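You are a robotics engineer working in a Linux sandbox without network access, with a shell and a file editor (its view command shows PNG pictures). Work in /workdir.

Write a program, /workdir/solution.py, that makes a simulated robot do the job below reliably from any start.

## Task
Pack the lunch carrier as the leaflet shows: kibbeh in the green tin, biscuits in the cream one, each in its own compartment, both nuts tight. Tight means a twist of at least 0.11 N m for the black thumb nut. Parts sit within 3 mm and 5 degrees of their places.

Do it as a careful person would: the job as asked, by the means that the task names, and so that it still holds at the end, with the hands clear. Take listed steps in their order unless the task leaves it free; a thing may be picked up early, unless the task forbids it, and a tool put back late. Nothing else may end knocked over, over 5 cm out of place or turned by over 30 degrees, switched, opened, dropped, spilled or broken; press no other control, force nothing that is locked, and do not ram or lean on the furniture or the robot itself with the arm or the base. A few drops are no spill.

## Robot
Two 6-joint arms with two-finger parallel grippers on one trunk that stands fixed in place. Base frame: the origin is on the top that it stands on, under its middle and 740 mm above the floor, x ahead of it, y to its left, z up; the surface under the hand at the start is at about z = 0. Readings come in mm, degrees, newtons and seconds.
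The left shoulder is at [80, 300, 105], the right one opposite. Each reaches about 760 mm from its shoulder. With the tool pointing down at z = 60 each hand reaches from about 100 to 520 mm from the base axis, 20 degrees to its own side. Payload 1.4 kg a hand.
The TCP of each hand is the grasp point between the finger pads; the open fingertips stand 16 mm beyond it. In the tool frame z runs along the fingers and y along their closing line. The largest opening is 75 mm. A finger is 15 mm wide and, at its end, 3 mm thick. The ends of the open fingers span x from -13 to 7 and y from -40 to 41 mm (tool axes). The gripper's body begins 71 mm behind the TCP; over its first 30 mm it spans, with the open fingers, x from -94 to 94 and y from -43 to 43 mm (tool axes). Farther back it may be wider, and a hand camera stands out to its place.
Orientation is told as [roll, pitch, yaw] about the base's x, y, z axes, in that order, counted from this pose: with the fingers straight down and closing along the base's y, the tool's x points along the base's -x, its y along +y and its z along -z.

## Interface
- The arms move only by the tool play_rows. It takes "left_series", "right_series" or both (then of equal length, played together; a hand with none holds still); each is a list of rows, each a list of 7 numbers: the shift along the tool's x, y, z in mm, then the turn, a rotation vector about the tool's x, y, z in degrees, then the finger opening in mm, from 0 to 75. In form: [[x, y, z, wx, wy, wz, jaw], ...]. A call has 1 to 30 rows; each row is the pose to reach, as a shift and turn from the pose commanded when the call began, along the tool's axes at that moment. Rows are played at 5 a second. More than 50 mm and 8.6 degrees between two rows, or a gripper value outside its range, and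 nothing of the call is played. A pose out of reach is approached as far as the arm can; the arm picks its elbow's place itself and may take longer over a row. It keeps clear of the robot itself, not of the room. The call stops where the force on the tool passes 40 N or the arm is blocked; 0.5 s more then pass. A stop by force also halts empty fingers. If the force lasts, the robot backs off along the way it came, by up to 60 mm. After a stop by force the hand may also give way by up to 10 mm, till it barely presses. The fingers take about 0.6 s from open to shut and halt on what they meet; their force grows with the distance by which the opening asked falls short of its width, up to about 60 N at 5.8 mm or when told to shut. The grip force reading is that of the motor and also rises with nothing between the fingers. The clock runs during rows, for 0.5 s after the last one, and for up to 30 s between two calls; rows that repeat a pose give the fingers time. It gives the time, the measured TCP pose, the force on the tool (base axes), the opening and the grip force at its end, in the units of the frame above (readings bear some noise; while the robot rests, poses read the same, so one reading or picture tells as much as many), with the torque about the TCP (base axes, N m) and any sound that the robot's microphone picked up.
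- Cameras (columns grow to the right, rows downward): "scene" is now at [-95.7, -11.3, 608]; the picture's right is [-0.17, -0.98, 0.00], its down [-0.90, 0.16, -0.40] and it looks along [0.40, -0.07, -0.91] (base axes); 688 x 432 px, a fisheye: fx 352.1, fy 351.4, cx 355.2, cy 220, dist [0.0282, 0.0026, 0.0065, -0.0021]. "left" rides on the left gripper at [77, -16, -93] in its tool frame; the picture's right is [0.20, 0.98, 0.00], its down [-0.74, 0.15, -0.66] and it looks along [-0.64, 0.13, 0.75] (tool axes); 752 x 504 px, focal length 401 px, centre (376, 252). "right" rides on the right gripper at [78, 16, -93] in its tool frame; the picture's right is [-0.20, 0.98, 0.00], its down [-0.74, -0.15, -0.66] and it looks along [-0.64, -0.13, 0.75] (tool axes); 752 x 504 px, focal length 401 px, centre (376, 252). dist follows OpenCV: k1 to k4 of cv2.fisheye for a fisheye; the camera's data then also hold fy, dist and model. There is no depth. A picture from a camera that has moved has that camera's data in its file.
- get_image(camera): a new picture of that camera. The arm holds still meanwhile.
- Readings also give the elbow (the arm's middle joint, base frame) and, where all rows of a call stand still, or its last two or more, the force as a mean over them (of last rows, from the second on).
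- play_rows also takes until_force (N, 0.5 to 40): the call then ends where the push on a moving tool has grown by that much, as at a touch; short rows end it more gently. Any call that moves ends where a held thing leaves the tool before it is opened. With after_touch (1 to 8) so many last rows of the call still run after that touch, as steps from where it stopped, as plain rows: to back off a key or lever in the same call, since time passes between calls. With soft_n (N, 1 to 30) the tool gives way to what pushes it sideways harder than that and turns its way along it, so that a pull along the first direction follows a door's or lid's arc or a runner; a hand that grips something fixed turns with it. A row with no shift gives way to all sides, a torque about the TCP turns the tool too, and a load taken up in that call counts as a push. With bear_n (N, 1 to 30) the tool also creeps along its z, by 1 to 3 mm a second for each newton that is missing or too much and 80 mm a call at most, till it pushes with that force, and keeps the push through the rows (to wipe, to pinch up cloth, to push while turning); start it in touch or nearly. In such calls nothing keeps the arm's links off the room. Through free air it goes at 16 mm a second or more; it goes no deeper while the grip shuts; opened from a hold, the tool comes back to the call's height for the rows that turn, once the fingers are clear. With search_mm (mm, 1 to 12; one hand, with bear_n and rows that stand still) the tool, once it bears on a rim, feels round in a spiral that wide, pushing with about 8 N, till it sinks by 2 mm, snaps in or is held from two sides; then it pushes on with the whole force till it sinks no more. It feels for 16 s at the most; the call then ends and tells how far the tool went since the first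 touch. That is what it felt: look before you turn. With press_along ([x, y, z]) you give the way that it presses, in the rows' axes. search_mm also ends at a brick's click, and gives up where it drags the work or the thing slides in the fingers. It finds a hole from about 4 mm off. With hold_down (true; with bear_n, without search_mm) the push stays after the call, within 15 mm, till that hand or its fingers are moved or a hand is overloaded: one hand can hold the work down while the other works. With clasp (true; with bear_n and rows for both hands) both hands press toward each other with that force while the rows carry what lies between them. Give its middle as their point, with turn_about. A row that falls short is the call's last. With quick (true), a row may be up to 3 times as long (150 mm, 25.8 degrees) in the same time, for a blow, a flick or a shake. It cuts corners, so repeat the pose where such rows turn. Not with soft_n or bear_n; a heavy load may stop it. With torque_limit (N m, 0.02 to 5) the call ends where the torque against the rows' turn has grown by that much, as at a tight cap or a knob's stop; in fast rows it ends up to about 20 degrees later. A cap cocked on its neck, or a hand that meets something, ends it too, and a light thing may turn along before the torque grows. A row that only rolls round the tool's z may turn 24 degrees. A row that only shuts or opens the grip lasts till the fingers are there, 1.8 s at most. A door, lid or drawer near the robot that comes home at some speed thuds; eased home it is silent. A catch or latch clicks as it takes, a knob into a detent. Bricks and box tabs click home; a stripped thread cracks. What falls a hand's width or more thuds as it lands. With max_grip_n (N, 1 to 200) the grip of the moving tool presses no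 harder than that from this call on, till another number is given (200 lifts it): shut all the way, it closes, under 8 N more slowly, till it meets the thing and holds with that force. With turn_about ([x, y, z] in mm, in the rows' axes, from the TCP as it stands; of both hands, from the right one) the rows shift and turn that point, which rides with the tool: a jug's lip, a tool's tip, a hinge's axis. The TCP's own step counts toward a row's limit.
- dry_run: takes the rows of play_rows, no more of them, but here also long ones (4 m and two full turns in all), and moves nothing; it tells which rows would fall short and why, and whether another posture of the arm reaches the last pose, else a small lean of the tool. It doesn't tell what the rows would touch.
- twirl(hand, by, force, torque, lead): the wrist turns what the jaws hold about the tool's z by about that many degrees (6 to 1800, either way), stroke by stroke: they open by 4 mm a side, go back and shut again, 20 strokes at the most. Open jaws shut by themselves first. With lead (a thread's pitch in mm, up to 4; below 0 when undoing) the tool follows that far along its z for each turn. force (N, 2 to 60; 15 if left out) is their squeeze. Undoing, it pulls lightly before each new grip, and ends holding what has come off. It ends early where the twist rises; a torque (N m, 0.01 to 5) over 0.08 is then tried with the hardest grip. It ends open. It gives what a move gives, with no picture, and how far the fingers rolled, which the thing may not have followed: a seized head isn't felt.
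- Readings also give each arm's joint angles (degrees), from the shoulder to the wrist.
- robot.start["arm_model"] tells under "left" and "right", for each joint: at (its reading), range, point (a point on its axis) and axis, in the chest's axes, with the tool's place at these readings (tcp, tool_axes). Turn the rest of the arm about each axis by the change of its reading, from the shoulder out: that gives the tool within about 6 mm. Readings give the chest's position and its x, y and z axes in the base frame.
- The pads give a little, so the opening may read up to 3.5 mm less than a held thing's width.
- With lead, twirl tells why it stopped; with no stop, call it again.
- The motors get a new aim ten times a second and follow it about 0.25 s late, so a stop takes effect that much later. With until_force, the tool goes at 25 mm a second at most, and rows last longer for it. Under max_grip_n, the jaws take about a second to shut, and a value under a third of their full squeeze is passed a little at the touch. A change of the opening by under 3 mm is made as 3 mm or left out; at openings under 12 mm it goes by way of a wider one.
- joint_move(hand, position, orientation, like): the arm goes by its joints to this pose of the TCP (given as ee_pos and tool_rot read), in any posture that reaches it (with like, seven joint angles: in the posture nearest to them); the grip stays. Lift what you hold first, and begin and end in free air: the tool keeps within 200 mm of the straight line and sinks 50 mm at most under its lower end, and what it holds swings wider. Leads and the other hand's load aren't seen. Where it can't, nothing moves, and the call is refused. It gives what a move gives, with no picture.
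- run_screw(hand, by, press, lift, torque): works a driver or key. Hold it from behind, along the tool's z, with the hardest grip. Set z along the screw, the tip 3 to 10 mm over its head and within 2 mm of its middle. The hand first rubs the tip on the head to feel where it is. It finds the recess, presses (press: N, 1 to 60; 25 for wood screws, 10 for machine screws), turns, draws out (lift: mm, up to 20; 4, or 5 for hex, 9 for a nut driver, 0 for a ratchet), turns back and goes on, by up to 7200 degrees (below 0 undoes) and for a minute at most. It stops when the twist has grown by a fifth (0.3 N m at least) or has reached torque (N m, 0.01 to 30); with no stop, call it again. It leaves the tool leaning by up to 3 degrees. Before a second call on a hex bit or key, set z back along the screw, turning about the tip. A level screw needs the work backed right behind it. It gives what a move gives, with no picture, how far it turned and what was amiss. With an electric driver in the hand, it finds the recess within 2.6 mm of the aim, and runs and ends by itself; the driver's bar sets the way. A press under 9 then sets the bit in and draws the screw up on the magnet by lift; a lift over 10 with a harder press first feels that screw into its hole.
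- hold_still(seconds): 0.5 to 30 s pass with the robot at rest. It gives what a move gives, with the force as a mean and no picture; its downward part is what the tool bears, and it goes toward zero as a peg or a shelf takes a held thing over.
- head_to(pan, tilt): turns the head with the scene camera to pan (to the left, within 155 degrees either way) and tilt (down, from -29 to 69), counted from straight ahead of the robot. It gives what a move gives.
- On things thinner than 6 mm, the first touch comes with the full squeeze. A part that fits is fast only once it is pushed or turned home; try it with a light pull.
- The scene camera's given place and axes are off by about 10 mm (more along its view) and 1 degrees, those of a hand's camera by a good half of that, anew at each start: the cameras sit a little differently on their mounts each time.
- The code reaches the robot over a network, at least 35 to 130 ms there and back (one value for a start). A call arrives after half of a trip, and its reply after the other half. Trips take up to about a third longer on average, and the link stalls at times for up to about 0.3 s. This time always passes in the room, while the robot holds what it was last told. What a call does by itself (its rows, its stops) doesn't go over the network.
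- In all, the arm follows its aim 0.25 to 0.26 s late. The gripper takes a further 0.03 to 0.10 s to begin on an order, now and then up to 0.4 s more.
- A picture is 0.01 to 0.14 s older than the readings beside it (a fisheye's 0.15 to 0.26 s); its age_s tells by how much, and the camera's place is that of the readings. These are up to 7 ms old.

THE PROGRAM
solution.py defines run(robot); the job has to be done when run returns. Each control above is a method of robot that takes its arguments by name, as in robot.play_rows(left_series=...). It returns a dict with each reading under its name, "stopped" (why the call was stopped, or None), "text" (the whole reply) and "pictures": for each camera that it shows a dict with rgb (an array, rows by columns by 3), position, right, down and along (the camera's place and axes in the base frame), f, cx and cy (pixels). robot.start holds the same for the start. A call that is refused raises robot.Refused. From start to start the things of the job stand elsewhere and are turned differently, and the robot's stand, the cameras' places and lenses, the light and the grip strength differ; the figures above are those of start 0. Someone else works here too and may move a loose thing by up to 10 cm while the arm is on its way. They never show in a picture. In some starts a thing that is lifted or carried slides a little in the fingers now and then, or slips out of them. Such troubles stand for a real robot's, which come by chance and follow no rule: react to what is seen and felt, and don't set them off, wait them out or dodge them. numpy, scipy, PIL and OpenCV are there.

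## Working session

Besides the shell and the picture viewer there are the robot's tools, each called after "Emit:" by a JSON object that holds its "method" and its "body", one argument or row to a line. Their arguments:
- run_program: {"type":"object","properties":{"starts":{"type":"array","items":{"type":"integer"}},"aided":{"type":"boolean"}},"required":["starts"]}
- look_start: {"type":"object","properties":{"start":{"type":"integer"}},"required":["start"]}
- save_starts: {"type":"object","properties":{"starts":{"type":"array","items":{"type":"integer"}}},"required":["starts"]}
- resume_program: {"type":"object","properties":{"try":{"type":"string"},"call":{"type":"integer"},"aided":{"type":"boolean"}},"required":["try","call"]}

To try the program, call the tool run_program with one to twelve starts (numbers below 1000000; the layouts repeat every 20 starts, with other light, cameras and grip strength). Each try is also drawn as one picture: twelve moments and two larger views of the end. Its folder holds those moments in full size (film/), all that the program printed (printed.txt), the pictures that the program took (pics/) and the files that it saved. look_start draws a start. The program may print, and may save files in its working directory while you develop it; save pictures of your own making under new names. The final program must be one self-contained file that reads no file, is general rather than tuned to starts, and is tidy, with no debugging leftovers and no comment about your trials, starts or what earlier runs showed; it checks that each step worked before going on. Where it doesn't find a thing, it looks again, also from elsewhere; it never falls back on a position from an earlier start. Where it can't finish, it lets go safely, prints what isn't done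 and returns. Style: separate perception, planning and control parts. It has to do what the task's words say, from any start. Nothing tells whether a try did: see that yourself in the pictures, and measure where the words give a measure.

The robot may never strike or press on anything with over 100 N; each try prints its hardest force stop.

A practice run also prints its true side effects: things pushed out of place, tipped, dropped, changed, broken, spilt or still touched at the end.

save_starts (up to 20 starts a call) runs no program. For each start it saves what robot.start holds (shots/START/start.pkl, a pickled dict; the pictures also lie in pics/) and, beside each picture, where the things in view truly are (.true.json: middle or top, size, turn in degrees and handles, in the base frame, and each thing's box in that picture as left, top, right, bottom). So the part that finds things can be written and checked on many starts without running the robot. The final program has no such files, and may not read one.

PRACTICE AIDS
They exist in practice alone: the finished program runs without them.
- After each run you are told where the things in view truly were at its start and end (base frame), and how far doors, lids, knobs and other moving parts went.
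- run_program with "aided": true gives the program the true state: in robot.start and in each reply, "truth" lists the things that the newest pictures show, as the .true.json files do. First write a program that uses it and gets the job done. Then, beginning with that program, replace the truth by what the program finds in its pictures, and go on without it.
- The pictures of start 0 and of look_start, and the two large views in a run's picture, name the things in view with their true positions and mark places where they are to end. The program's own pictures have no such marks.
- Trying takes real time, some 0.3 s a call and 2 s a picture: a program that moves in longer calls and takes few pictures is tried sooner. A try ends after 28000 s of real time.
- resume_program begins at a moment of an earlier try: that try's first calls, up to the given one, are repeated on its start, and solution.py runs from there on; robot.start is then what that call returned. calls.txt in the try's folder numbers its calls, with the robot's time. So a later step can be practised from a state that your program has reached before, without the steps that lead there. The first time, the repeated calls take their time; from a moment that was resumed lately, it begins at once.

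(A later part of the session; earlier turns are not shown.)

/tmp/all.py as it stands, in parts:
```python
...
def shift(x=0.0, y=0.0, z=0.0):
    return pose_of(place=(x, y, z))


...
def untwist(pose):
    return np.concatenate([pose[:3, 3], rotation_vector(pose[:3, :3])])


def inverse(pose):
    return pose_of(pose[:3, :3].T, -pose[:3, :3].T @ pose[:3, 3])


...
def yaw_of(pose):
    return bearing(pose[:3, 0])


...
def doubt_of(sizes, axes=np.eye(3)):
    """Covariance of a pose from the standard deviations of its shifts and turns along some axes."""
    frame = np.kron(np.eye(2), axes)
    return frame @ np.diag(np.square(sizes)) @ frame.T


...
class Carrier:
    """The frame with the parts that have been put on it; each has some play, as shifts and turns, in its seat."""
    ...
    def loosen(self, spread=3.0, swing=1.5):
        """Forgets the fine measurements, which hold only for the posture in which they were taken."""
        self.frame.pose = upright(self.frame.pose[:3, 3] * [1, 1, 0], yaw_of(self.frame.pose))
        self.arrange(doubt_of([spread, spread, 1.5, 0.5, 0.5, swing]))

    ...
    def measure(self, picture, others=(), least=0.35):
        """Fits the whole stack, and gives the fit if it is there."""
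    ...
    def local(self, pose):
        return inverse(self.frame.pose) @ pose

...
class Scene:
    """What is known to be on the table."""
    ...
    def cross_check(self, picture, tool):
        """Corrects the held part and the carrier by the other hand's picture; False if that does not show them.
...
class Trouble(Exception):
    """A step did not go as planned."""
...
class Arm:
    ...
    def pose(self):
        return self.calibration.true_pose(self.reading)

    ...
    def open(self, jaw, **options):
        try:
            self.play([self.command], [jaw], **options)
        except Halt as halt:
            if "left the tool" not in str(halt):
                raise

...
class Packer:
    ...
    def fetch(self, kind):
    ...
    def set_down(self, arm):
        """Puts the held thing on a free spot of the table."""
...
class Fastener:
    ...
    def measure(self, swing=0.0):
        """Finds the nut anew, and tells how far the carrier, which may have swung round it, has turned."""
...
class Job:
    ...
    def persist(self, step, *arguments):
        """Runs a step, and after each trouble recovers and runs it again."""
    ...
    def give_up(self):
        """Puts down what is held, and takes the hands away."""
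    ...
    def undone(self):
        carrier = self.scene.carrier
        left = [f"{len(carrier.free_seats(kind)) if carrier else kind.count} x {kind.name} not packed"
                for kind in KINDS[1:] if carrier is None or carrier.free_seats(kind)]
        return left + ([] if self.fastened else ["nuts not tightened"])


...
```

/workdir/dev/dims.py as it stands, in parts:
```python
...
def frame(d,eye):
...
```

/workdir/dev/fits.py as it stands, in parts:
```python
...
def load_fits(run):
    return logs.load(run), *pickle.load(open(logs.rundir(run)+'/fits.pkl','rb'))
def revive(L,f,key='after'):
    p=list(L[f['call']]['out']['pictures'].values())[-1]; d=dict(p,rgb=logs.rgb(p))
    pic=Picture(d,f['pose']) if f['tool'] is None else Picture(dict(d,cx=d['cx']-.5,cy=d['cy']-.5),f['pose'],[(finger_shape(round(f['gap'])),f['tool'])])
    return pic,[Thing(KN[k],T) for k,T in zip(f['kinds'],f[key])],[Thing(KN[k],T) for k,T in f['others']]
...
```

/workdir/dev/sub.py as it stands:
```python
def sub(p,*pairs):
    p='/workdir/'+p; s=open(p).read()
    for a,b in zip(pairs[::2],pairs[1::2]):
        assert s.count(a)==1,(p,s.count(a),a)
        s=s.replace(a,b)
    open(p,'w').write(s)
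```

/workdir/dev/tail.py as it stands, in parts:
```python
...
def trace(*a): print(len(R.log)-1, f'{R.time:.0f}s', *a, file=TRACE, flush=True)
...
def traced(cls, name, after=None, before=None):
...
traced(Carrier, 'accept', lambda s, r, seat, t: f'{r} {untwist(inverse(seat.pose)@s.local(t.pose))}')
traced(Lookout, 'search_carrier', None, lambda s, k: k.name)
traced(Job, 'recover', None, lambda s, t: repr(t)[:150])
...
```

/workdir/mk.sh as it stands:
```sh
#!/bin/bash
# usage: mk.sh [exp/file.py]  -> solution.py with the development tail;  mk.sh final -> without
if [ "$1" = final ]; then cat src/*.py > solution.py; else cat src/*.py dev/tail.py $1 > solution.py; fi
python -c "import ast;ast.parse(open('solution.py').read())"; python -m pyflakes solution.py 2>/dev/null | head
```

```bash
cd /workdir; cat src/d_survey.py
```

```text
# ======================================================================================
# Perception: finding things on the table
# ======================================================================================

def wood_among(tints):
    """The wood's tint in one picture's light."""
    warm = (tints[:, 1] > 0.08) & (tints[:, 1] < 0.35) & (tints[:, 2] > 0.2)
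    return np.median(tints[warm], 0).astype(np.float32) if warm.sum() > 50 else np.float32([4.9, 0.19, 0.36])


def likeness(kind, colours, wood, shadow=0.0):
    """How like the kind's colour some colours are, if they may be darker by a shadow."""
    errors = tint_of(colours) - wood - kind.tint
    errors[..., 0] += np.clip(-errors[..., 0], 0, shadow)
    return np.exp(-0.5 * length(errors / kind.leeway) ** 2)


def disc(radius):
    cells = np.arange(-int(radius / Overhead.CELL), int(radius / Overhead.CELL) + 1) * Overhead.CELL
    return (np.hypot(*np.meshgrid(cells, cells)) <= radius).astype(np.uint8)


class Overhead:
    """A picture redrawn as a map of the table: rows run along x, columns along y."""

    CELL = 3.0
    PLACES = np.stack(np.meshgrid(np.arange(-130, 640, CELL), np.arange(-690, 690, CELL), indexing="ij"), -1)

    def __init__(self, picture):
        self.picture = picture
        self.seen = self.shown(12)
        self.seen &= length(self.points(0) - picture.eye) < 4.0 * picture.eye[2]
        tints = tint_of(self.colours(0))
        self.wood = wood_among(tints[self.seen])
        self.tints = cv2.blur(tints - self.wood, (2, 2))
        bleached = np.clip(self.tints[..., :1], 0, 0.6) * [0.15, -0.12, -0.12]
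        self.wooden = self.seen & np.all(np.abs(self.tints - bleached) < [0.75, 0.14, 0.15], -1)

    def points(self, height):
        return np.dstack([self.PLACES, np.full(self.PLACES.shape[:2], height)])

    def shown(self, height, things=()):
        return self.picture.shows(self.points(height).reshape(-1, 3), things).reshape(self.PLACES.shape[:2])

    def colours(self, height):
        return self.picture.sample(self.picture.rgb, self.picture.project(self.points(height)))

    def mean_over(self, values, kernel):
        """The mean of the values that are in view, under a kernel around each cell."""
        kernel = kernel.astype(np.float32)
        total, area = (cv2.filter2D((layer * self.seen).astype(np.float32), -1, kernel) for layer in (values, 1.0))
        return total / np.maximum(area, 0.4 * kernel.sum())

    def candidates(self, kind):
        """Places where the kind's colour stands out amid wood, the clearest first."""
        colours = self.colours(kind.patch[0, 2] + 4)
        alike = likeness(kind, colours, self.wood)
        if kind.small:
            ground = cv2.medianBlur(colours.astype(np.uint8), 27).astype(np.float32)
            alike *= np.clip((tint_of(colours) - tint_of(ground)) @ kind.contrast, 0, 1)
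        inner, outer = kind.spot
        ring = disc(outer + 12)
        ring -= np.pad(disc(outer), (len(ring) - len(disc(outer))) // 2)
        scores = self.mean_over(alike, disc(inner)) - self.mean_over(alike, ring)
        scores *= np.clip(self.mean_over(self.wooden, ring) / 0.55, 0, 1) ** 2 * self.seen
        peaks = (scores > 0.1) & (scores >= cv2.dilate(scores, disc(outer)))
        order = np.argsort(-scores[peaks])
        return list(zip(self.PLACES[peaks][order], scores[peaks][order]))

    def boards(self):
        """Where the wood is the paler one of the boards."""
        paleness = cv2.GaussianBlur(self.tints @ np.float32([0.15, -1, -0.5]), (0, 0), 1.5)
        values = paleness[self.wooden & (self.PLACES[..., 0] > 100)]
        split = values.mean()
        for _ in range(8):
            split = (np.median(values[values < split]) + np.median(values[values >= split])) / 2
        return paleness > split


def has_its_colour(picture, thing):
    """Whether a good part of a thing has its kind's colour; the rest may lie in deep shade."""
    points = apply(thing.pose, thing.kind.patch)
    points = points[picture.shows(points)]
    if len(points) == 0:
        return True
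    colours = picture.sample(picture.rgb, picture.project(points)[None])[0]
    wood = wood_among(tint_of(picture.rgb[::6, ::6].reshape(-1, 3)))
    return np.percentile(likeness(thing.kind, colours, wood, 1.0 if picture.close else 0.0), 72) > 0.004


def share_in_view(picture, thing, others=()):
    return picture.shows(apply(thing.pose, thing.shape.cloud[::4]), others).mean()


def resting(kind, middle, tilt=0.0, yaw=0.0, ground=4.0):
    """A thing of this kind that lies with its middle above a point."""
    thing = Thing(kind, pose_of(about_z(yaw) @ about_y(tilt)))
    thing.pose = shift(middle[0] - thing.middle[0], middle[1] - thing.middle[1], ground - thing.bottom) @ thing.pose
    return thing


def level(thing):
    """Takes a thing that seems all but upright as upright."""
    if tilt_of(thing.pose) < (8 if thing.kind.small else 2):
        thing.pose = upright(thing.middle - about_z(yaw_of(thing.pose)) @ thing.shape.middle, yaw_of(thing.pose))


def fit_swung(picture, thing, doubt, pivot, axis, angles, others=()):
    """Fits a thing from starts that are swung by each of some angles, till one fits very well; keeps the best."""
    start, found = thing.pose, []
    for angle in angles:
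        thing.pose = turned_about(start, pivot, angle * axis)
        result = fit(picture, [thing], doubt, others=others)
        found.append((result.overall - 0.01 * np.sqrt(abs(angle)), result, thing.pose))
        if result.overall > 0.76 or (abs(angle) > 10 and max(option[0] for option in found) > 0.5):
            break
    _, result, thing.pose = max(found, key=lambda option: option[0])
    return result


def refit(picture, thing, doubt, others):
    """The match and the fitted copy of one thing; a handle is hard to place end-on, and a tin's dividers form a cross."""
    found = Thing(thing.kind, thing.pose)
    angles = (0, 2, -2, 4, -4) if thing.kind is HANDLE and picture.close else (0,)
    result = fit_swung(picture, found, doubt, thing.middle, thing.pose[:3, 1], angles, others)
    if thing.shape is GREEN_TIN.shape:
        twin = Thing(thing.kind, found.pose @ upright((0, 0, 0), 90))
        rival = refine(picture, [twin], [twin.pose], doubt, others)
        if rival.support > result.support + 5 * thing.sure:
            found, result = twin, rival
    found.doubt = result.doubt
    return result.overall * (result.evidence[0] > 3), found


def identify(picture, kind, middle, spread, tilt=0, ground=4.0, others=()):
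    """The match and the fit of a kind that lies with a tilt about a place; spread is that place's covariance."""
    doubt = doubt_of([0, 0, 0, 2, 2, 72.0 if 0 < tilt < 180 else 1.0 if kind.round else 36.0])
    doubt[:3, :3] = spread
    return refit(picture, resting(kind, middle, tilt, ground=ground), doubt, others)


@dataclass(eq=False)
class Seat:
    """A part's place in the frame's axes, the height at which it begins to go in, and who sits there."""
    kind: Kind
    pose: np.ndarray
    entry: float
    thing: Thing = None

    def has_entered(self, local):
        """Whether a part with this pose in the frame's axes has each of its eyes round a post."""
        spots = np.outer(ENDS, [0 if self.kind.round else POST_X, 0, 0])
        eyes, posts = apply(local, spots), apply(self.pose, spots * np.sign(local[0, 0]))
        return bool(np.all(eyes[:, 2] < self.entry - 3.5) and np.all(length((eyes - posts)[:, :2]) < 5))


class Carrier:
    """The frame with the parts that have been put on it; each has some play, as shifts and turns, in its seat."""

    PLAY = {GREEN_TIN: (0.6, 0.6, 0.2, 0.15, 0.15, 0.4), CREAM_TIN: (0.6, 0.6, 0.3, 0.2, 0.2, 0.4),
            KIBBEH: (2, 2, 1, 2, 2, 1), BISCUIT: (2, 2, 1, 2, 2, 1), LID: (1.1, 1.1, 0.7, 0.5, 0.5, 1),
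            HANDLE: (0.7, 0.7, 1.2, 4, 0.6, 0.5), NUT: (0.3, 0.3, 0.7, 1, 1, 1)}

    def __init__(self, frame):
        self.frame = frame
        quarters = list(itertools.product((23, -23), (23, -23)))
        self.seats = [Seat(GREEN_TIN, shift(z=8), 90), *[Seat(KIBBEH, shift(x, y, 12), 48) for x, y in quarters],
                      Seat(CREAM_TIN, shift(z=48), 90), *[Seat(BISCUIT, shift(x, y, 52), 88) for x, y in quarters],
                      Seat(LID, shift(z=82), 88), Seat(HANDLE, shift(z=LID_TOP), POST_TOP),
                      *[Seat(NUT, shift(end * POST_X, 0, THREAD_START), POST_TOP) for end in ENDS]]
        self.doubt = None
        self.loosen()

    @property
    def things(self):
        return [self.frame] + [seat.thing for seat in self.seats if seat.thing]

    def free_seats(self, kind):
        return [seat for seat in self.seats if seat.kind is kind and not seat.thing]

    def spread(self, common, share=1.0):
        """The joint doubt from one about the whole stack and from a share of each part's play."""
        return joint_doubt(self.things, common, [doubt_of(share * np.array(self.PLAY[thing.kind]), self.frame.pose[:3, :3])
                                                 for thing in self.things[1:]])

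    def arrange(self, doubt):
        """Takes all parts to be in the middle of their seats, on a frame that has this doubt."""
        for seat in self.seats:
            if seat.thing:
                seat.thing.pose = self.frame.pose @ seat.pose
        self.doubt = self.spread(doubt)

    def loosen(self, spread=3.0, swing=1.5):
        """Forgets the fine measurements, which hold only for the posture in which they were taken."""
        self.frame.pose = upright(self.frame.pose[:3, 3] * [1, 1, 0], yaw_of(self.frame.pose))
        self.arrange(doubt_of([spread, spread, 1.5, 0.5, 0.5, swing]))

    def allow_swing(self, point, angle):
        """Minds that the stack may have turned round a point by about this angle."""
        arm = lever(self.frame.pose[:3, 3] - point)
        self.doubt = self.doubt + self.spread(arm @ doubt_of([1, 1, 0, 0, 0, angle]) @ arm.T, 0.0)

    def measure(self, picture, others=(), least=0.35):
        """Fits the whole stack, and gives the fit if it is there."""
        before = [thing.pose for thing in self.things]
        result = fit(picture, self.things, self.doubt + self.spread(STEP_DOUBT, 0.2), others)
        if result.overall < least:
            for thing, pose in zip(self.things, before):
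                thing.pose = pose
            return None
        self.doubt = result.doubt
        return result

    def relocate(self, picture):
        """Finds the stack anew, where it was or else up to a hand's width from there."""
        for spread in (5, 45):
            self.loosen(spread, 14)
            if self.measure(picture, least=0.5):
                break
        self.loosen()

    def local(self, pose):
        return inverse(self.frame.pose) @ pose

    def admit(self, picture, seat, thing):
        """Counts a thing as packed if a picture shows it well in a seat, and tells whether it does."""
        seat.thing = thing
        number = self.things.index(thing)
        self.arrange(self.doubt[:6, :6])
        part = slice(6 * number, 6 * number + 6)
        self.doubt[part, part] += doubt_of([0, 0, 2, 0, 0, 0] if seat.entry == POST_TOP else [3, 3, 3, 2, 2, 1])
        result = self.measure(picture)
        seen = result and result.match[number] > (0.33 if thing.kind in FOOD else 0.45)
        seat.thing = None
        accepted = bool(seen) and self.accept(seat, thing)
        self.loosen()
        return accepted

    def accept(self, seat, thing):
        """Counts a thing as packed if its pose is that of a seat, and tells whether it is."""
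        local = self.local(thing.pose)
        error = local[:3, 3] - seat.pose[:3, 3]
        food = thing.kind in FOOD
        if (length(error[:2]) > (9 if food else 3.5) or error[2] > (4 if food or seat.entry == POST_TOP else 2.5)
                or tilt_of(local) > 20 or not (thing.kind.round or abs(wrap(yaw_of(local), 180)) < 4)):
            return False
        seat.thing = thing
        if food:
            seat.pose = shift(*error[:2]) @ seat.pose
        return True


STEP_DOUBT = doubt_of([0.5, 0.5, 0.5, 0.2, 0.2, 0.2])
TRIP_DOUBT = doubt_of([4, 4, 2, 1.5, 1.5, 1.5])
ARM_DOUBT = doubt_of([4, 4, 4, 0.6, 0.6, 0.6])


class Scene:
    """What is known to be on the table."""

    def __init__(self):
        self.loose = []
        self.held = None
        self.lost = None
        self.carrier = None
        self.mistakes = []
        self.overhead = None
        self.clutter = np.zeros((0, 3))

    @property
    def things(self):
        return self.loose + ([self.held] if self.held else []) + (self.carrier.things if self.carrier else [])

    def loose_ones(self, kind):
        return [thing for thing in self.loose if thing.kind is kind]

    def lacking(self, kind):
        return kind.count - sum(thing.kind is kind for thing in self.things)

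    def near(self, place, radius, without=None):
        return [thing for thing in self.things if thing is not without
                and length(thing.middle[:2] - place[:2]) < radius + thing.shape.radius]

    def taken(self, place, margin):
        """Whether a known thing stands at this place."""
        column = np.array([(*place[:2], z) for z in (8, 14, 20, 30, 50)])
        return any(thing.shape.distance(apply(inverse(thing.pose), column)).min() < margin
                   for thing in self.near(place, margin))

    def discover(self, picture, overhead=None):
        """Adds the things that a picture shows; one seen from close by takes the place of one that is not sure."""
        overhead = overhead or Overhead(picture)
        for kind in KINDS:
            unsure = [thing for thing in self.loose_ones(kind) if picture.close and not thing.sure]
            if self.lacking(kind) + len(unsure) <= 0:
                continue
            found = []
            for place, score in overhead.candidates(kind)[:kind.count + 4]:
                if self.taken(place, 6) or min(length(place - (60, y)) for y in (300, -300)) > 585:
                    continue
                ray = np.append(place, 16) - picture.eye
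                spread = np.diag([4.5, 4.5, 1.5]) ** 2 + 16 * np.outer(ray, ray) / ray[2] ** 2
                match, thing = identify(picture, kind, place, spread, others=self.near(place, 120))
                errors = sum(other is kind and length(where - thing.middle) < 25 for other, where in self.mistakes)
                if match > 0.45 and has_its_colour(picture, thing) and share_in_view(picture, thing) > 0.6:
                    found.append((score * match ** 2 * 0.3 ** errors, thing))
            for merit, thing in sorted(found, key=lambda pair: -pair[0]):
                if merit < 0.06 or self.taken(thing.middle, 8):
                    continue
                if self.lacking(kind) <= 0 and unsure and merit > 0.25 and length(thing.middle - picture.eye) < 250:
                    unsure.sort(key=lambda other: -length(other.middle - thing.middle))
                    self.loose.remove(unsure.pop())
                if self.lacking(kind) > 0:
                    self.add(thing)

    def discover_on_carrier(self, picture, kind):
        """Adds a thing of this kind that lies on the carrier; one that sits well counts as packed."""
        carrier = self.carrier
        seats = carrier.free_seats(kind)
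        places = [seat.pose[:2, 3] for seat in seats] + list(itertools.product((-35, 0, 35), repeat=2)) * kind.small
        found = [identify(picture, kind, apply(carrier.frame.pose, [*place, 0]), np.diag([9, 9, 7]) ** 2, tilt,
                          min(seats[0].pose[2, 3], LID_TOP) + 5, carrier.things) for place in places for tilt in kind.tilts]
        for match, thing in sorted(found, key=lambda pair: -pair[0] - 0.06 * pair[1].standing):
            known = any(other.kind is kind and length(other.middle - thing.middle) < 22 for other in self.things)
            if match > 0.45 and not known and has_its_colour(picture, thing):
                thing.sure = True
                if not any(carrier.accept(seat, thing) for seat in seats):
                    self.loose.append(thing)
                return

    def add(self, thing):
        if thing.kind is FRAME:
            self.carrier = Carrier(thing)
        else:
            self.loose.append(thing)

    def dismiss(self, thing):
        """Forgets a loose thing, and trusts its like less in that place."""
        self.mistakes.append((thing.kind, thing.middle))
        self.loose.remove(thing)

    def take(self, thing):
        self.loose.remove(thing)
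        self.held, thing.views = thing, ()

    def follow_held(self, picture, tool):
        """Measures the held thing, which may have slid or swung between the pads; False if it is not there."""
        held = self.held
        angles = (0,) if held.kind in FOOD else (0, 2, -2, 4, -4, 7, -7, *np.outer(np.arange(12, 90, 8), ENDS).ravel())
        return fit_swung(picture, held, self.slack(tool), apply(tool, [0, 0, 5]), tool[:3, 1], angles).overall > 0.3

    def slack(self, tool):
        """The doubt about the held thing: it may slide and swing between the pads, and the handle may roll there."""
        held = self.held
        arm = lever(held.pose[:3, 3] - tool[:3, 3])
        if held.kind is HANDLE:
            return arm @ doubt_of([3, 0.5, 3, 2.5, 3, 0.3], held.pose[:3, :3]) @ arm.T
        return arm @ doubt_of([3, 0.7, 3, 1.5, 0.3 if held.kind in FOOD else 3, 1.5], tool[:3, :3]) @ arm.T

    def cross_check(self, picture, tool):
        """Corrects the held part and the carrier by the other hand's picture; False if that does not show them.

        What both seem to be off by is put down to that hand's place.
        """
        carrier, held = self.carrier, self.held
        things = [*carrier.things, held]
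        expected = [thing.pose for thing in things]
        unseen = carrier.spread(doubt_of([2, 0, 1.5, 0, 0, 3], carrier.frame.pose[:3, :3]), 0.0)
        doubt = block_diag(carrier.doubt + unseen, self.slack(tool))
        total = doubt + joint_doubt(things, ARM_DOUBT, [np.zeros((6, 6))] * len(carrier.things))
        fit(picture, carrier.things, total[:-6, :-6], [held])
        held.pose = shift(*(carrier.frame.pose - expected[0])[:3, 3]) @ held.pose
        fit_swung(picture, held, self.slack(tool) + 9 * STEP_DOUBT, held.middle, held.pose[:3, 1], (0, 3, -3, 6, -6), carrier.things)
        result = refine(picture, things, expected, total, reaches=(3, 2, 2))
        seen = min(result.overall, result.match[-1]) > 0.4
        share = seen * doubt @ np.linalg.inv(total)
        steps = share @ np.concatenate([nudge_between(pose, thing.pose) for pose, thing in zip(expected, things)])
        for thing, pose, step in zip(things, expected, steps.reshape(-1, 6)):
            thing.pose = nudged(pose, step)
        carrier.doubt = (doubt - share @ (total - result.doubt) @ share.T)[:-6, :-6]
        return seen

    def follow(self, picture, thing, slack=TRIP_DOUBT):
        """Measures a loose thing anew; False, and nothing changed, if it is not where it was."""
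        others = self.near(thing.middle, 100, thing)
        return self.adopt(picture, thing, *refit(picture, thing, thing.doubt + slack, others))

    def examine(self, picture, thing, slack=TRIP_DOUBT):
        """Like follow, but also finds out how a small thing lies, by what fits this and its last views best."""
        others = self.near(thing.middle, 100, thing)
        match, former = refit(picture, thing, thing.doubt + slack, others)
        if not thing.kind.small or (match > 0.8 and thing.standing):
            return self.adopt(picture, thing, match, former)
        ground = thing.bottom if thing.bottom > 24 else np.clip(thing.bottom, 2, 6)
        found = [(match + 0.03, former)] + [identify(picture, thing.kind, thing.middle, np.diag([6, 6, 3]) ** 2, tilt, ground, others)
                                            for tilt in thing.kind.tilts]

        def merit(pair):
            earlier = [refit(view, pair[1], doubt_of([5, 5, 3, 2, 2, 3]), others)[0] for view in thing.views]
            return np.mean([pair[0], *earlier]) - 0.04 * (not pair[1].standing)

        best = max(found, key=merit)
        thing.views = (*thing.views[-2:], picture)
        return self.adopt(picture, thing, *best)

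    @staticmethod
    def adopt(picture, thing, match, found):
        if match < 0.48 or not has_its_colour(picture, found):
            return False
        spin = yaw_of(inverse(found.pose) @ thing.pose) * thing.kind.round
        thing.pose, thing.doubt, thing.sure = found.pose @ upright((0, 0, 0), spin), found.doubt, True
        level(thing)
        return True

    def update(self, picture, target):
        """Brings the target and its neighbours up to date; False if the target is not there."""
        there = self.examine(picture, target)
        if not there:
            self.dismiss(target)
        for thing in self.near(target.middle, 70, target):
            if (thing in self.loose and share_in_view(picture, thing, self.near(thing.middle, 100, thing)) > 0.9
                    and not self.follow(picture, thing)):
                self.loose.remove(thing)
        self.discover(picture)
        return there

    def map_clutter(self, overhead):
        """Whatever is neither wood nor a known thing stands in the way; the white leaflet leans back."""
        self.overhead = overhead
        other = (overhead.shown(0, self.things) & overhead.seen & ~overhead.wooden).astype(np.uint8)
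        other = cv2.morphologyEx(cv2.morphologyEx(other, cv2.MORPH_CLOSE, disc(4)), cv2.MORPH_OPEN, disc(24))
        ahead = (overhead.PLACES[..., 0] > 400) & (np.abs(overhead.PLACES[..., 1]) < 480)
        white = other & ahead & (overhead.tints[..., 0] > 0.25) & (overhead.tints[..., 2] < -0.2)
        count, labels, stats, _ = cv2.connectedComponentsWithStats(white.astype(np.uint8))
        heights = 55.0 * other
        if count > 1:
            leaflet = np.maximum.accumulate(labels == 1 + stats[1:, cv2.CC_STAT_AREA].argmax(), axis=0)
            heights = np.where(leaflet, 1.9 * overhead.CELL * np.cumsum(leaflet, axis=0), heights)
        points = np.dstack([overhead.PLACES, heights])[::2, ::4].reshape(-1, 3)
        self.clutter = points[points[:, 2] > 0]

    def obstacles(self, without=None):
        return np.concatenate([self.clutter, FIXTURES] + [apply(thing.pose, thing.shape.cloud) for thing in self.things
                                                          if thing is not without and thing is not self.held])

    def free_spots(self, radius, without=None):
        """Points, well apart, on the table or on a board, that have level bare wood all round."""
        overhead = self.overhead
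        places = overhead.PLACES
        bare = overhead.wooden.copy()
        if without is not None:
            bare |= length(places - without.middle[:2]) < without.shape.radius + 15
        on_board = overhead.mean_over(overhead.boards(), disc(radius + 8))
        free = (overhead.mean_over(bare, disc(radius + 8)) > 0.93) & (np.abs(on_board - 0.5) > 0.38)
        vacant = np.ones(bare.shape, np.uint8)
        cells = np.round((self.obstacles(without)[:, :2] - places[0, 0]) / overhead.CELL).astype(int)
        vacant[tuple(cells.clip(0, np.array(bare.shape) - 1).T)] = 0
        room = cv2.distanceTransform(vacant, cv2.DIST_L2, 5) * overhead.CELL
        free &= overhead.seen & (room > radius + 12) & (places[..., 0] > 80)
        spots = []
        for cell in np.argwhere(free)[np.argsort(-room[free])][::3]:
            place = places[tuple(cell)]
            if all(length(place - spot[:2]) > 45 for spot in spots):
                spots.append(np.array([*place, BOARD_HEIGHT * (on_board[tuple(cell)] > 0.5)]))
        return spots
```

```bash
cd /workdir
cat dev/replay.py; cat dev/tq.sh dev/tr.sh; cat dev/fits.py; cat src/c_vision.py
```

```text
# open-loop replay of a logged run through the present program (catches plain errors); usage: replay.py RUN
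import sys; ARGS=sys.argv[1:]; sys.argv=['x']
exec(open('/workdir/dev/fits.py').read())
import os; os.makedirs('/tmp/rp',exist_ok=True); os.chdir('/tmp/rp')
L=logs.load(ARGS[0])
def full(o):
    o=dict(o)
    if o.get('pictures'): o['pictures']={k:dict(p,rgb=logs.rgb(p)) for k,p in o['pictures'].items()}
    return o
class Fake:
    class Refused(Exception): pass
    start=full(L[0]['out']); i=0; n=0
    def next_picture(s): return next(j for j in range(s.i+1,len(L)) if L[j]['call']=='get_image')
    def get_image(s,camera):
        s.i=s.next_picture(); s.n+=1
        if camera not in L[s.i]['out']['pictures'] or s.n>int(ARGS[1]): raise SystemExit(f'diverged at {s.i}')
        return full(L[s.i]['out'])
    def any(s,**k): return dict(L[s.next_picture()-1]['out'],stopped=None,pictures={})
    head_to=any
    def hold_still(s,**k):
        o=s.any()
        for side,a in JOB[0].crew.arms.items(): a.command=rd(o,side)
        return o
    def play_rows(s,**k):
        o=s.any(); side='left' if 'left_series' in k else 'right'; a=JOB[0].crew.arms[side]; row=k[side+'_series'][-1]; o[side+'_finger_gap']=25.0 if row[6]==0 and 'fasten' in ARGS else o[side+'_finger_gap']; T=a.command@twist(np.array(row[:6]))
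        from scipy.spatial.transform import Rotation as Ro
        o[side+'_ee_pos']=T[:3,3].tolist(); o[side+'_tool_rot']=Ro.from_matrix(T[:3,:3]@TOOL_DOWN).as_euler('xyz',degrees=True).tolist(); return o
exec(open('/workdir/dev/tail.py').read())
fake=Fake()
if len(ARGS)>2:
    SN=pickle.load(open(logs.rundir(ARGS[0])+'/fits.pkl','rb'))[1]; at=min(k for k,v in SN.items() if v['name']==ARGS[2]); fake.i=at; fake.start=full(next(L[j]['out'] for j in range(at,0,-1) if 'left_tool_rot' in L[j]['out']))
    def experiment(R):
        job=Job(R); restore(job,base64.b64encode(pickle.dumps(SN[at]))); exec(ARGS[3])
run(fake)
#!/bin/bash
# like tr.sh, but only the best of consecutive fits by the same caller on the same picture
/workdir/dev/tr.sh $1 $2 $3 300 | python -c "
import sys,re
W=int('${4:-150}'); prev=None
def out(p):
    if p: print(p[2][:W])
for l in sys.stdin:
    l=l.rstrip(); m=re.match(r'(\d+) fit\d+ (\w+) m([\d.]+) (\w+)',l)
    if m and m[2] in ('follow_held',):
        key=(m[1],m[2],m[4])
        if prev and prev[0]==key: prev=max(prev,(key,float(m[3]),l),key=lambda x:x[1])
        else: out(prev); prev=(key,float(m[3]),l)
    elif m and m[2]=='identify' and '${5:-}'=='': pass
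    else: out(prev); prev=None; print(l[:W])
out(prev)"
#!/bin/bash
# usage: tr.sh RUN from to
awk -v a=$2 -v b=$3 '$1>=a && $1<=b && $1+0==$1' /workdir/runs/$1/trace.txt | sed -E 's/ [0-9]+s / /; s/ +/ /g; s/\[ /[/g' | cut -c1-${4:-170}
# usage: fits.py RUN cols N.. (overlay of logged fits; Nb = before the fit; Nf = full picture)
exec(open('/workdir/dev/dataset.py').read())
KN={k.name:k for k in KINDS}
def load_fits(run):
    return logs.load(run), *pickle.load(open(logs.rundir(run)+'/fits.pkl','rb'))
def revive(L,f,key='after'):
    p=list(L[f['call']]['out']['pictures'].values())[-1]; d=dict(p,rgb=logs.rgb(p))
    pic=Picture(d,f['pose']) if f['tool'] is None else Picture(dict(d,cx=d['cx']-.5,cy=d['cy']-.5),f['pose'],[(finger_shape(round(f['gap'])),f['tool'])])
    return pic,[Thing(KN[k],T) for k,T in zip(f['kinds'],f[key])],[Thing(KN[k],T) for k,T in f['others']]
if __name__=='__main__' and sys.argv[0].endswith('fits.py'):
    L,F,S=load_fits(sys.argv[1]); cols=int(sys.argv[2]); ims=[]; n=len(sys.argv)-3
    for a in sys.argv[3:]:
        f=F[int(a.rstrip('bf'))]; pic,th,ot=revive(L,f,'before' if 'b' in a else 'after')
        ims.append(overlay(pic,th,ot,crop='f' not in a,size=(1300/cols,min(1300/cols*.75,900/((n+cols-1)//cols)))))
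    sheet(ims,cols,sys.argv[3:])


# ======================================================================================
# Perception: pictures, and fitting shapes to their edges
# ======================================================================================

def tint_of(colours):
    """Logarithms of brightness, of red over green and of green over blue."""
    logs = np.log(colours + 4)
    return np.stack([logs[..., 1], logs[..., 0] - logs[..., 1], logs[..., 1] - logs[..., 2]], -1)


class Picture:
    """One camera picture, its pose, and the parts of the robot that stand in its view."""

    DIRECTIONS = 8

    def __init__(self, shot, pose=None, blockers=()):
        self.rgb = np.asarray(shot["rgb"], np.float32)
        self.focus = np.array([shot["f"], shot.get("fy", shot["f"])])
        self.centre = np.array([shot["cx"], shot["cy"]])
        self.distortion = shot["dist"] if shot.get("model") == "fisheye" else None
        self.close = self.distortion is None
        if pose is None:
            pose = pose_of(np.array([shot["right"], shot["down"], shot["along"]]).T, shot["position"])
        self.pose = pose
        self.blockers = list(blockers)
        self.size = np.array(self.rgb.shape[1::-1])
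        self.tones = cv2.GaussianBlur(np.sqrt(self.rgb * 255), (0, 0), 0.7)

    @property
    def eye(self):
        return self.pose[:3, 3]

    def yellowness(self):
        """The same picture with tones in which flutes and shadows hardly show."""
        twin = copy.copy(self)
        tints = tint_of(cv2.GaussianBlur(self.rgb, (0, 0), 0.9) + 8)
        twin.tones = tints @ np.float32([[12, 0], [-190, 0], [125, 30]])
        twin.__dict__.pop("edge_maps", None)
        return twin

    def project(self, points):
        local = (points - self.eye) @ self.pose[:3, :3]
        if self.distortion is None:
            return self.centre + self.focus * local[..., :2] / np.maximum(local[..., 2:], 1.0)
        angle = np.arctan2(length(local[..., :2]), local[..., 2])
        angle = angle * np.polyval([*self.distortion[::-1], 1.0], angle ** 2)
        return self.centre + self.focus * unit(local[..., :2]) * angle[..., None]

    def contains(self, pixels, border=3):
        return np.all((pixels > border) & (pixels < self.size - 1 - border), axis=-1)

    def shows(self, points, things=()):
        """Which points lie in the picture and are hidden neither by the robot nor by these things."""
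        shown = self.contains(self.project(points))
        for shape, pose, grow in ([(shape, pose, 1.0) for shape, pose in self.blockers]
                                  + [(thing.shape, thing.pose, -0.3) for thing in things]):
            back = inverse(pose)
            shown[shown] = ~shape.hides(apply(back, self.eye), apply(back, points[shown]), grow)
        return shown

    def sample(self, image, pixels):
        """An image's values at a two-dimensional array of pixel positions."""
        return cv2.remap(image, pixels.astype(np.float32), None, cv2.INTER_LINEAR, borderMode=cv2.BORDER_REPLICATE)

    def edge_maps(self):
        """For each direction, how clearly an edge runs across it near each pixel, less the usual."""
        across, down = (cv2.Sobel(self.tones, cv2.CV_32F, *order) / 8 for order in ((1, 0), (0, 1)))
        xx, xy, yy = (cv2.GaussianBlur(product.sum(2), (0, 0), 1.0)
                      for product in (across * across, across * down, down * down))
        maps = []
        for angle in np.arange(self.DIRECTIONS) * np.pi / self.DIRECTIONS:
            cosine, sine = float(np.cos(angle)), float(np.sin(angle))
            energy = np.clip(xx * cosine ** 2 + 2 * xy * cosine * sine + yy * sine ** 2, 0, xx + yy)
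            clarity = np.maximum(np.sqrt(energy) - 1.3 * np.sqrt(xx + yy - energy), 0) / (np.sqrt(energy) + 4)
            maps.append(cv2.GaussianBlur(clarity, (0, 0), 1.3) - 0.6 * cv2.blur(clarity, (21, 21)))
        return np.array(maps)

    def nearest_edges(self, pixels, normals, reach):
        """Offset along each normal to the likeliest edge within reach, and that edge's strength."""
        offsets = np.arange(-reach - 2, reach + 3)
        line = pixels[:, None] + offsets[:, None] * normals[:, None]
        sideways = normals[:, None, ::-1] * [1, -1]
        tones = sum(self.sample(self.tones, line + step * sideways) for step in (-1.2, 0, 1.2)) / 3
        slopes = length(tones[:, 2:] - tones[:, :-2]) / 2
        before, here, after = slopes[:, :-2], slopes[:, 1:-1], slopes[:, 2:]
        strengths = np.where((here > before) & (here >= after), here, 0)
        offsets = offsets[2:-2] + 0.5 * (before - after) / np.minimum(before - 2 * here + after, -1e-6) * (strengths > 0)
        best = np.argmax(strengths / (strengths + 8) * np.exp(-1.2 * (offsets / reach) ** 2), 1)
        return offsets[np.arange(len(best)), best], strengths[np.arange(len(best)), best]


class Outline:
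    """The edge points of some things that a picture should show."""

    def __init__(self, picture, things, others=()):
        found = []
        for number, thing in enumerate(things):
            points, stretches, outer = thing.shape.edges_seen_from(apply(inverse(thing.pose), picture.eye))
            found.append((apply(thing.pose, points), stretches @ thing.pose[:3, :3].T, outer,
                          np.full(len(points), number)))
        points, stretches, outer, owners = (np.concatenate(column) for column in zip(*found))
        shown = picture.shows(points, [*things, *others])
        self.points, self.outer, self.owners = points[shown], outer[shown], owners[shown]
        self.pixels = picture.project(self.points)
        runs = picture.project(self.points + stretches[shown]) - self.pixels
        self.normals = unit(runs)[:, ::-1] * [1, -1]
        self.weights = np.minimum(length(runs) / 8, 1) * np.where(self.outer, 1.0, 0.6)


def lever(arm):
    """How a shift and turn about a point moves something at an offset from that point."""
    matrix = np.eye(6)
    matrix[:3, 3:] = np.radians(np.cross(np.eye(3), arm).T)
    return matrix


def nudged(pose, step):
    """A pose after a shift and a turn about its own origin, both along the base's axes."""
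    return pose_of(rotation(step[3:]) @ pose[:3, :3], pose[:3, 3] + step[:3])


def nudge_between(first, second):
    return np.concatenate([second[:3, 3] - first[:3, 3], rotation_vector(second[:3, :3] @ first[:3, :3].T)])


def doubt_of(sizes, axes=np.eye(3)):
    """Covariance of a pose from the standard deviations of its shifts and turns along some axes."""
    frame = np.kron(np.eye(2), axes)
    return frame @ np.diag(np.square(sizes)) @ frame.T


def joint_doubt(things, common, plays):
    """The doubt about a group that moves as its first member does, and whose others have some play besides."""
    levers = np.vstack([lever(thing.pose[:3, 3] - things[0].pose[:3, 3]) for thing in things])
    return levers @ common @ levers.T + block_diag(np.zeros((6, 6)), *plays)


def search(picture, things, doubt, others=()):
    """Moves a rigid group, within the doubt about its first member, to where the edges fit best."""
    starts = [thing.pose for thing in things]
    origin = starts[0][:3, 3]
    radius = things[0].shape.radius
    distance = length(origin - picture.eye)
    step = 2.5 * distance / picture.focus[0]
    view = np.roll(np.linalg.svd((origin - picture.eye)[None])[2], -1, 0).T
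    spread = np.linalg.cholesky(view.T @ doubt[:3, :3] @ view)
    strides = [step, step, step * distance / radius] / np.diag(spread)
    grid = np.array(list(itertools.product(*[np.arange(-(2.7 // s), 2.7 // s + 1) * s for s in strides])))
    grid = grid[length(grid) < 2.8]
    shifts = (grid @ spread.T @ view.T).astype(np.float32)
    turn_step = min(np.degrees(step / radius), 15.0)
    turn_count = min(2.5 * np.sqrt(doubt[5, 5]), 180) // turn_step
    best_score, best_poses = -np.inf, starts
    for angle in np.arange(-turn_count, turn_count + 1) * turn_step:
        for thing, start in zip(things, starts):
            thing.pose = turned_about(start, origin, [0, 0, angle])
        outline = Outline(picture, things, others)
        if outline.weights.sum() < 3:
            continue
        picks = np.searchsorted(np.cumsum(outline.weights), np.linspace(0.01, 0.99, 120) * outline.weights.sum())
        bins = np.round(np.arctan2(*outline.normals[picks].T[::-1]) * picture.DIRECTIONS / np.pi).astype(int)
        pixels = picture.project(outline.points[picks] + shifts[:, None]).round().astype(int).clip(0, picture.size - 1)
        scores = picture.edge_maps[bins % picture.DIRECTIONS, pixels[..., 1], pixels[..., 0]].mean(1)
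        scores -= 0.004 * (length(grid) ** 2 + angle ** 2 / doubt[5, 5])
        if scores.max() > best_score:
            best_score = scores.max()
            best_poses = [shift(*shifts[scores.argmax()]) @ thing.pose for thing in things]
    for thing, pose in zip(things, best_poses):
        thing.pose = pose


@dataclass
class Fit:
    """How well fitted things match a picture, and what the picture tells about their poses."""
    match: np.ndarray
    evidence: np.ndarray
    information: np.ndarray
    doubt: np.ndarray

    @property
    def overall(self):
        return float(self.match @ self.evidence / max(self.evidence.sum(), 1e-6))

    @property
    def support(self):
        """Grows with each edge that is found and falls with each that is not; hidden ones count for nothing."""
        return float((self.match - 0.4) @ self.evidence)


def refine(picture, things, expected, doubt, others=(), reaches=(5, 4, 3, 2, 2)):
    """Adjusts the things' poses to nearby edges, weighed against the expected poses and their doubt."""
    count = len(things)
    stiffness = np.linalg.inv(doubt)
    result = Fit(np.zeros(count), np.zeros(count), np.zeros_like(doubt), doubt)
    for reach in reaches:
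        outline = Outline(picture, things, others)
        if len(outline.points) < 8:
            break
        offsets, strengths = picture.nearest_edges(outline.pixels, outline.normals, reach)
        pulls = np.stack([((picture.project(outline.points + 0.1 * axis) - outline.pixels) * outline.normals).sum(1)
                          for axis in np.eye(3)], 1) / 0.1
        arms = outline.points - np.array([thing.pose[:3, 3] for thing in things])[outline.owners]
        slopes = np.zeros((len(pulls), count, 6))
        slopes[np.arange(len(pulls)), outline.owners] = np.hstack([pulls, np.radians(np.cross(arms, pulls))])
        slopes = slopes.reshape(len(pulls), -1)
        strayed = np.concatenate([nudge_between(pose, thing.pose) for pose, thing in zip(expected, things)])
        clear = np.clip(strengths / 2.5 - 0.4, 0, 1)
        step = np.zeros(6 * count)
        for _ in range(5):
            weights = outline.weights * clear / (1 + ((offsets - slopes @ step) / (0.3 * reach)) ** 2) / 0.6 ** 2
            information = slopes.T @ (slopes * weights[:, None])
            step = np.linalg.solve(information + stiffness, slopes.T @ (weights * offsets) - stiffness @ strayed)
        for thing, part in zip(things, step.reshape(-1, 6)):
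            thing.pose = nudged(thing.pose, part)
        agreed = clear * np.exp(-0.5 * ((offsets - slopes @ step) / 0.9) ** 2)
        evidence = np.bincount(outline.owners, outline.weights, count)
        match = np.bincount(outline.owners, outline.weights * agreed, count) / np.maximum(evidence, 1e-6)
        result = Fit(match, evidence, information, np.linalg.inv(information + stiffness))
    return result


def fit(picture, things, doubt, others=()):
    """Fits a group of things, whose poses have this joint doubt."""
    if things[0].kind is BISCUIT:
        picture = picture.yellowness
    expected = [thing.pose for thing in things]
    search(picture, things, doubt[:6, :6], others)
    return refine(picture, things, expected, doubt, others)
```

```bash
cd /workdir; python - <<'E'
exec(open('dev/sub.py').read())
sub('dev/tail.py', "traced(Lookout, 'search_carrier'", """def relative(sc): return untwist(inverse(shift(z=LID_TOP if sc.held.kind is HANDLE else 0))@sc.carrier.local(sc.held.pose))
traced(Scene, 'cross_check', lambda s, r, *a: f'{r} rel{relative(s)} frame y{yaw_of(s.carrier.frame.pose):.1f}', lambda s, *a: f'rel{relative(s)} frame y{yaw_of(s.carrier.frame.pose):.1f}')
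traced(Packer, 'call_observer', lambda s, r, arm: r and f'{r.side} at{r.pose[:3,3]} holder{arm.pose[:3,3]} q{r.joints}')
traced(Lookout, 'search_carrier'""")
E
cat > exp/h3.py <<'E'
ROUNDS = 4
_feel = Arm.feel_for
def _ff(self, handling):
    for _ in range(2):
        ok = _feel(self, handling); trace('extra grip', ok, self.jaw, self.gap, self.squeeze); self.open(handling.opening)
    return _feel(self, handling)
Arm.feel_for = _ff
def experiment(R):
    job = Job(R); crew, scene, packer = job.crew, job.scene, job.packer
    try:
        job.persist(job.lookout.begin)
        for kind in (GREEN_TIN, CREAM_TIN, BISCUIT, LID):
            job.persist(packer.fill, kind, 0)
        for round_ in range(ROUNDS):
            job.persist(packer.fill, HANDLE, 0); trace('ROUND DONE', round_)
            if round_ == ROUNDS - 1: break
            seat = next(s for s in scene.carrier.seats if s.kind is HANDLE); thing = seat.thing; seat.thing = None
            thing.doubt = doubt_of([2, 2, 2, 3, 1, 1]); scene.loose.append(thing); scene.carrier.loosen()
            def unseat():
                if scene.held is None: packer.fetch(HANDLE)
                if scene.held is None: raise Trouble('again')
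                arm = next(a for a in crew.arms.values() if a.hold is not None); packer.set_down(arm)
            job.persist(unseat)
        job.persist(packer.fill, NUT, 0); job.persist(crew.park); print('done')
    except Failure as failure:
        trace('FAILURE', failure); job.give_up(); print('Stopped', failure, job.undone())
E
./mk.sh exp/h3.py; ls runs | tail -20; python -m pyflakes solution.py | head
```

```text
036_start29
036_start30
036_start31
036_start35
036_start36
036_start37
036_start39
037_start41
037_start43
037_start44
037_start45
037_start47
037_start50
037_start51
037_start52
037_start56
037_start57
037_start58
037_start59
038_start47
python3.13: No module named pyflakes
```

```bash
cd /workdir; cat > dev/names.py <<'E'
# undefined / unused names and attributes in a program
import ast, builtins, sys, symtable, re
path = sys.argv[1] if len(sys.argv) > 1 else 'solution.py'; src = open(path).read(); tree = ast.parse(src)
top = symtable.symtable(src, path, 'exec'); defined = {s.get_name() for s in top.get_symbols() if s.is_assigned() or s.is_imported() or s.is_namespace()} | set(dir(builtins)) | {'R'}
def walk(t):
    for s in t.get_symbols():
        if s.is_global() and s.is_referenced() and s.get_name() not in defined: print('undefined', s.get_name(), 'in', t.get_name())
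    for c in t.get_children(): walk(c)
walk(top)
names = [n.name for n in ast.walk(tree) if isinstance(n, (ast.FunctionDef, ast.ClassDef))] + [s.get_name() for s in top.get_symbols() if s.is_assigned() or s.is_imported()]
for n in sorted(set(names)):
    if len(re.findall(r'\b' + n + r'\b', src)) < 2 and not n.startswith('__'): print('unused', n)
made = {n.attr for n in ast.walk(tree) if isinstance(n, ast.Attribute) and isinstance(n.ctx, ast.Store)} | set(names) | {n.id for n in ast.walk(tree) if isinstance(n, ast.Name) and isinstance(n.ctx, ast.Store)}
own = ('self', 'arm', 'scene', 'carrier', 'planner', 'crew', 'thing', 'seat', 'picture', 'room', 'packer', 'lookout', 'held', 'other', 'kind', 'handling', 'calibration')
for n in ast.walk(tree):
    if isinstance(n, ast.Attribute) and n.attr not in made and (getattr(n.value, 'id', None) in own or getattr(n.value, 'attr', None) in own): print('attribute?', n.lineno, ast.unparse(n))
E
python dev/names.py | head -30; cat dev/dataset.py | head -30; cat dev/logs.py
```

```text
undefined self in top
unused restore
exec(open('/workdir/dev/core.py').read())
def rd(o,s): a=o[s+'_tool_rot']; return pose_of(about_z(a[2])@about_y(a[1])@about_x(a[0])@TOOL_DOWN,o[s+'_ee_pos'])
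def blockers(o):
    out=[(MAST,np.eye(4)),(STANDS,np.eye(4))]
    for s in SIDES:
        k=Kinematics(s); T=rd(o,s); out+=[(arm_shape(k,k.solve(T)),np.eye(4)),(HAND,T),(finger_shape(75),T)]
    return out
TN={'frame':'frame','green tin':'enamel','cream tin':'enamel','lid':'lid','handle':'handle','kibbeh':'kibbeh','biscuit':'biscuit','nut':'nut'}
def truth_of(kind,tr,pic=None):
    ts=[t for t in tr if TN[kind.name] in t['name']]
    if 'tin' in kind.name:
        ts=sorted(ts,key=lambda t:t['centre'][0])
        if len(ts)==2: ts=[ts[kind.name!='green tin']]
        elif ts: ts=ts if (ts[0]['centre'][0]<330)==(kind.name=='green tin') else []
    return ts
def start_pics(ids):
    for s in ids:
        st=pickle.load(open(f'/workdir/shots/{s}/start.pkl','rb')); yield s,Picture(st['pictures']['scene'],None,blockers(st)),json.load(open(f'/workdir/shots/{s}/pics/000_scene.true.json'))['things']
import glob, pickle, re, numpy as np
from PIL import Image
def rundir(run):
    return sorted(glob.glob(f'/workdir/runs/{run}*'))[0]
def load(run):
    d=rundir(run); L=pickle.load(open(d+'/log.pkl','rb'))
    files=sorted(glob.glob(d+'/pics/*.png'), key=lambda f:int(re.match(r'\d+',f.split('/')[-1])[0]))
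    by={k:[f for f in files if f.endswith(k+'.png')] for k in ('left','right','scene')}
    need={k:sum(k in (l.get('out',{}).get('pictures') or {}) for l in L) for k in by}
    for k in by: by[k]=by[k][len(by[k])-need[k]:]
    for l in L:
        for k,p in (l.get('out',{}).get('pictures') or {}).items(): p['file']=by[k].pop(0)
    return L
def rgb(p): return np.array(Image.open(p['file']).convert('RGB'))
```

```bash
cd /workdir; cat > /tmp/cc.py <<'E'
import sys; sys.argv=['x']
exec(open('/workdir/dev/fits.py').read())
import time
L,F,S=load_fits('037_start58')
i=[k for k,f in enumerate(F) if f['who']=='measure' and f['others'] and f['others'][0][0]=='handle'][1]
pic,th,ot=revive(L,F[i]); sc=Scene(); sc.carrier=Carrier(th[0])
for seat,t in zip(sc.carrier.seats,th[1:]): seat.thing=t
sc.carrier.loosen(); sc.held=ot[0]; sc.carrier.measure(pic,ot)
t=time.time(); print(sc.cross_check(pic,F[i]['tool']), time.time()-t, untwist(sc.carrier.local(sc.held.pose)))
print(np.sqrt(np.diag(sc.carrier.doubt))[:6])
E
python /tmp/cc.py
```

```text
True 0.6742548942565918 [ -5.02  -1.84 123.93  -0.94   0.33  -7.86]
[1.75 1.07 1.38 0.35 0.33 0.79]
```

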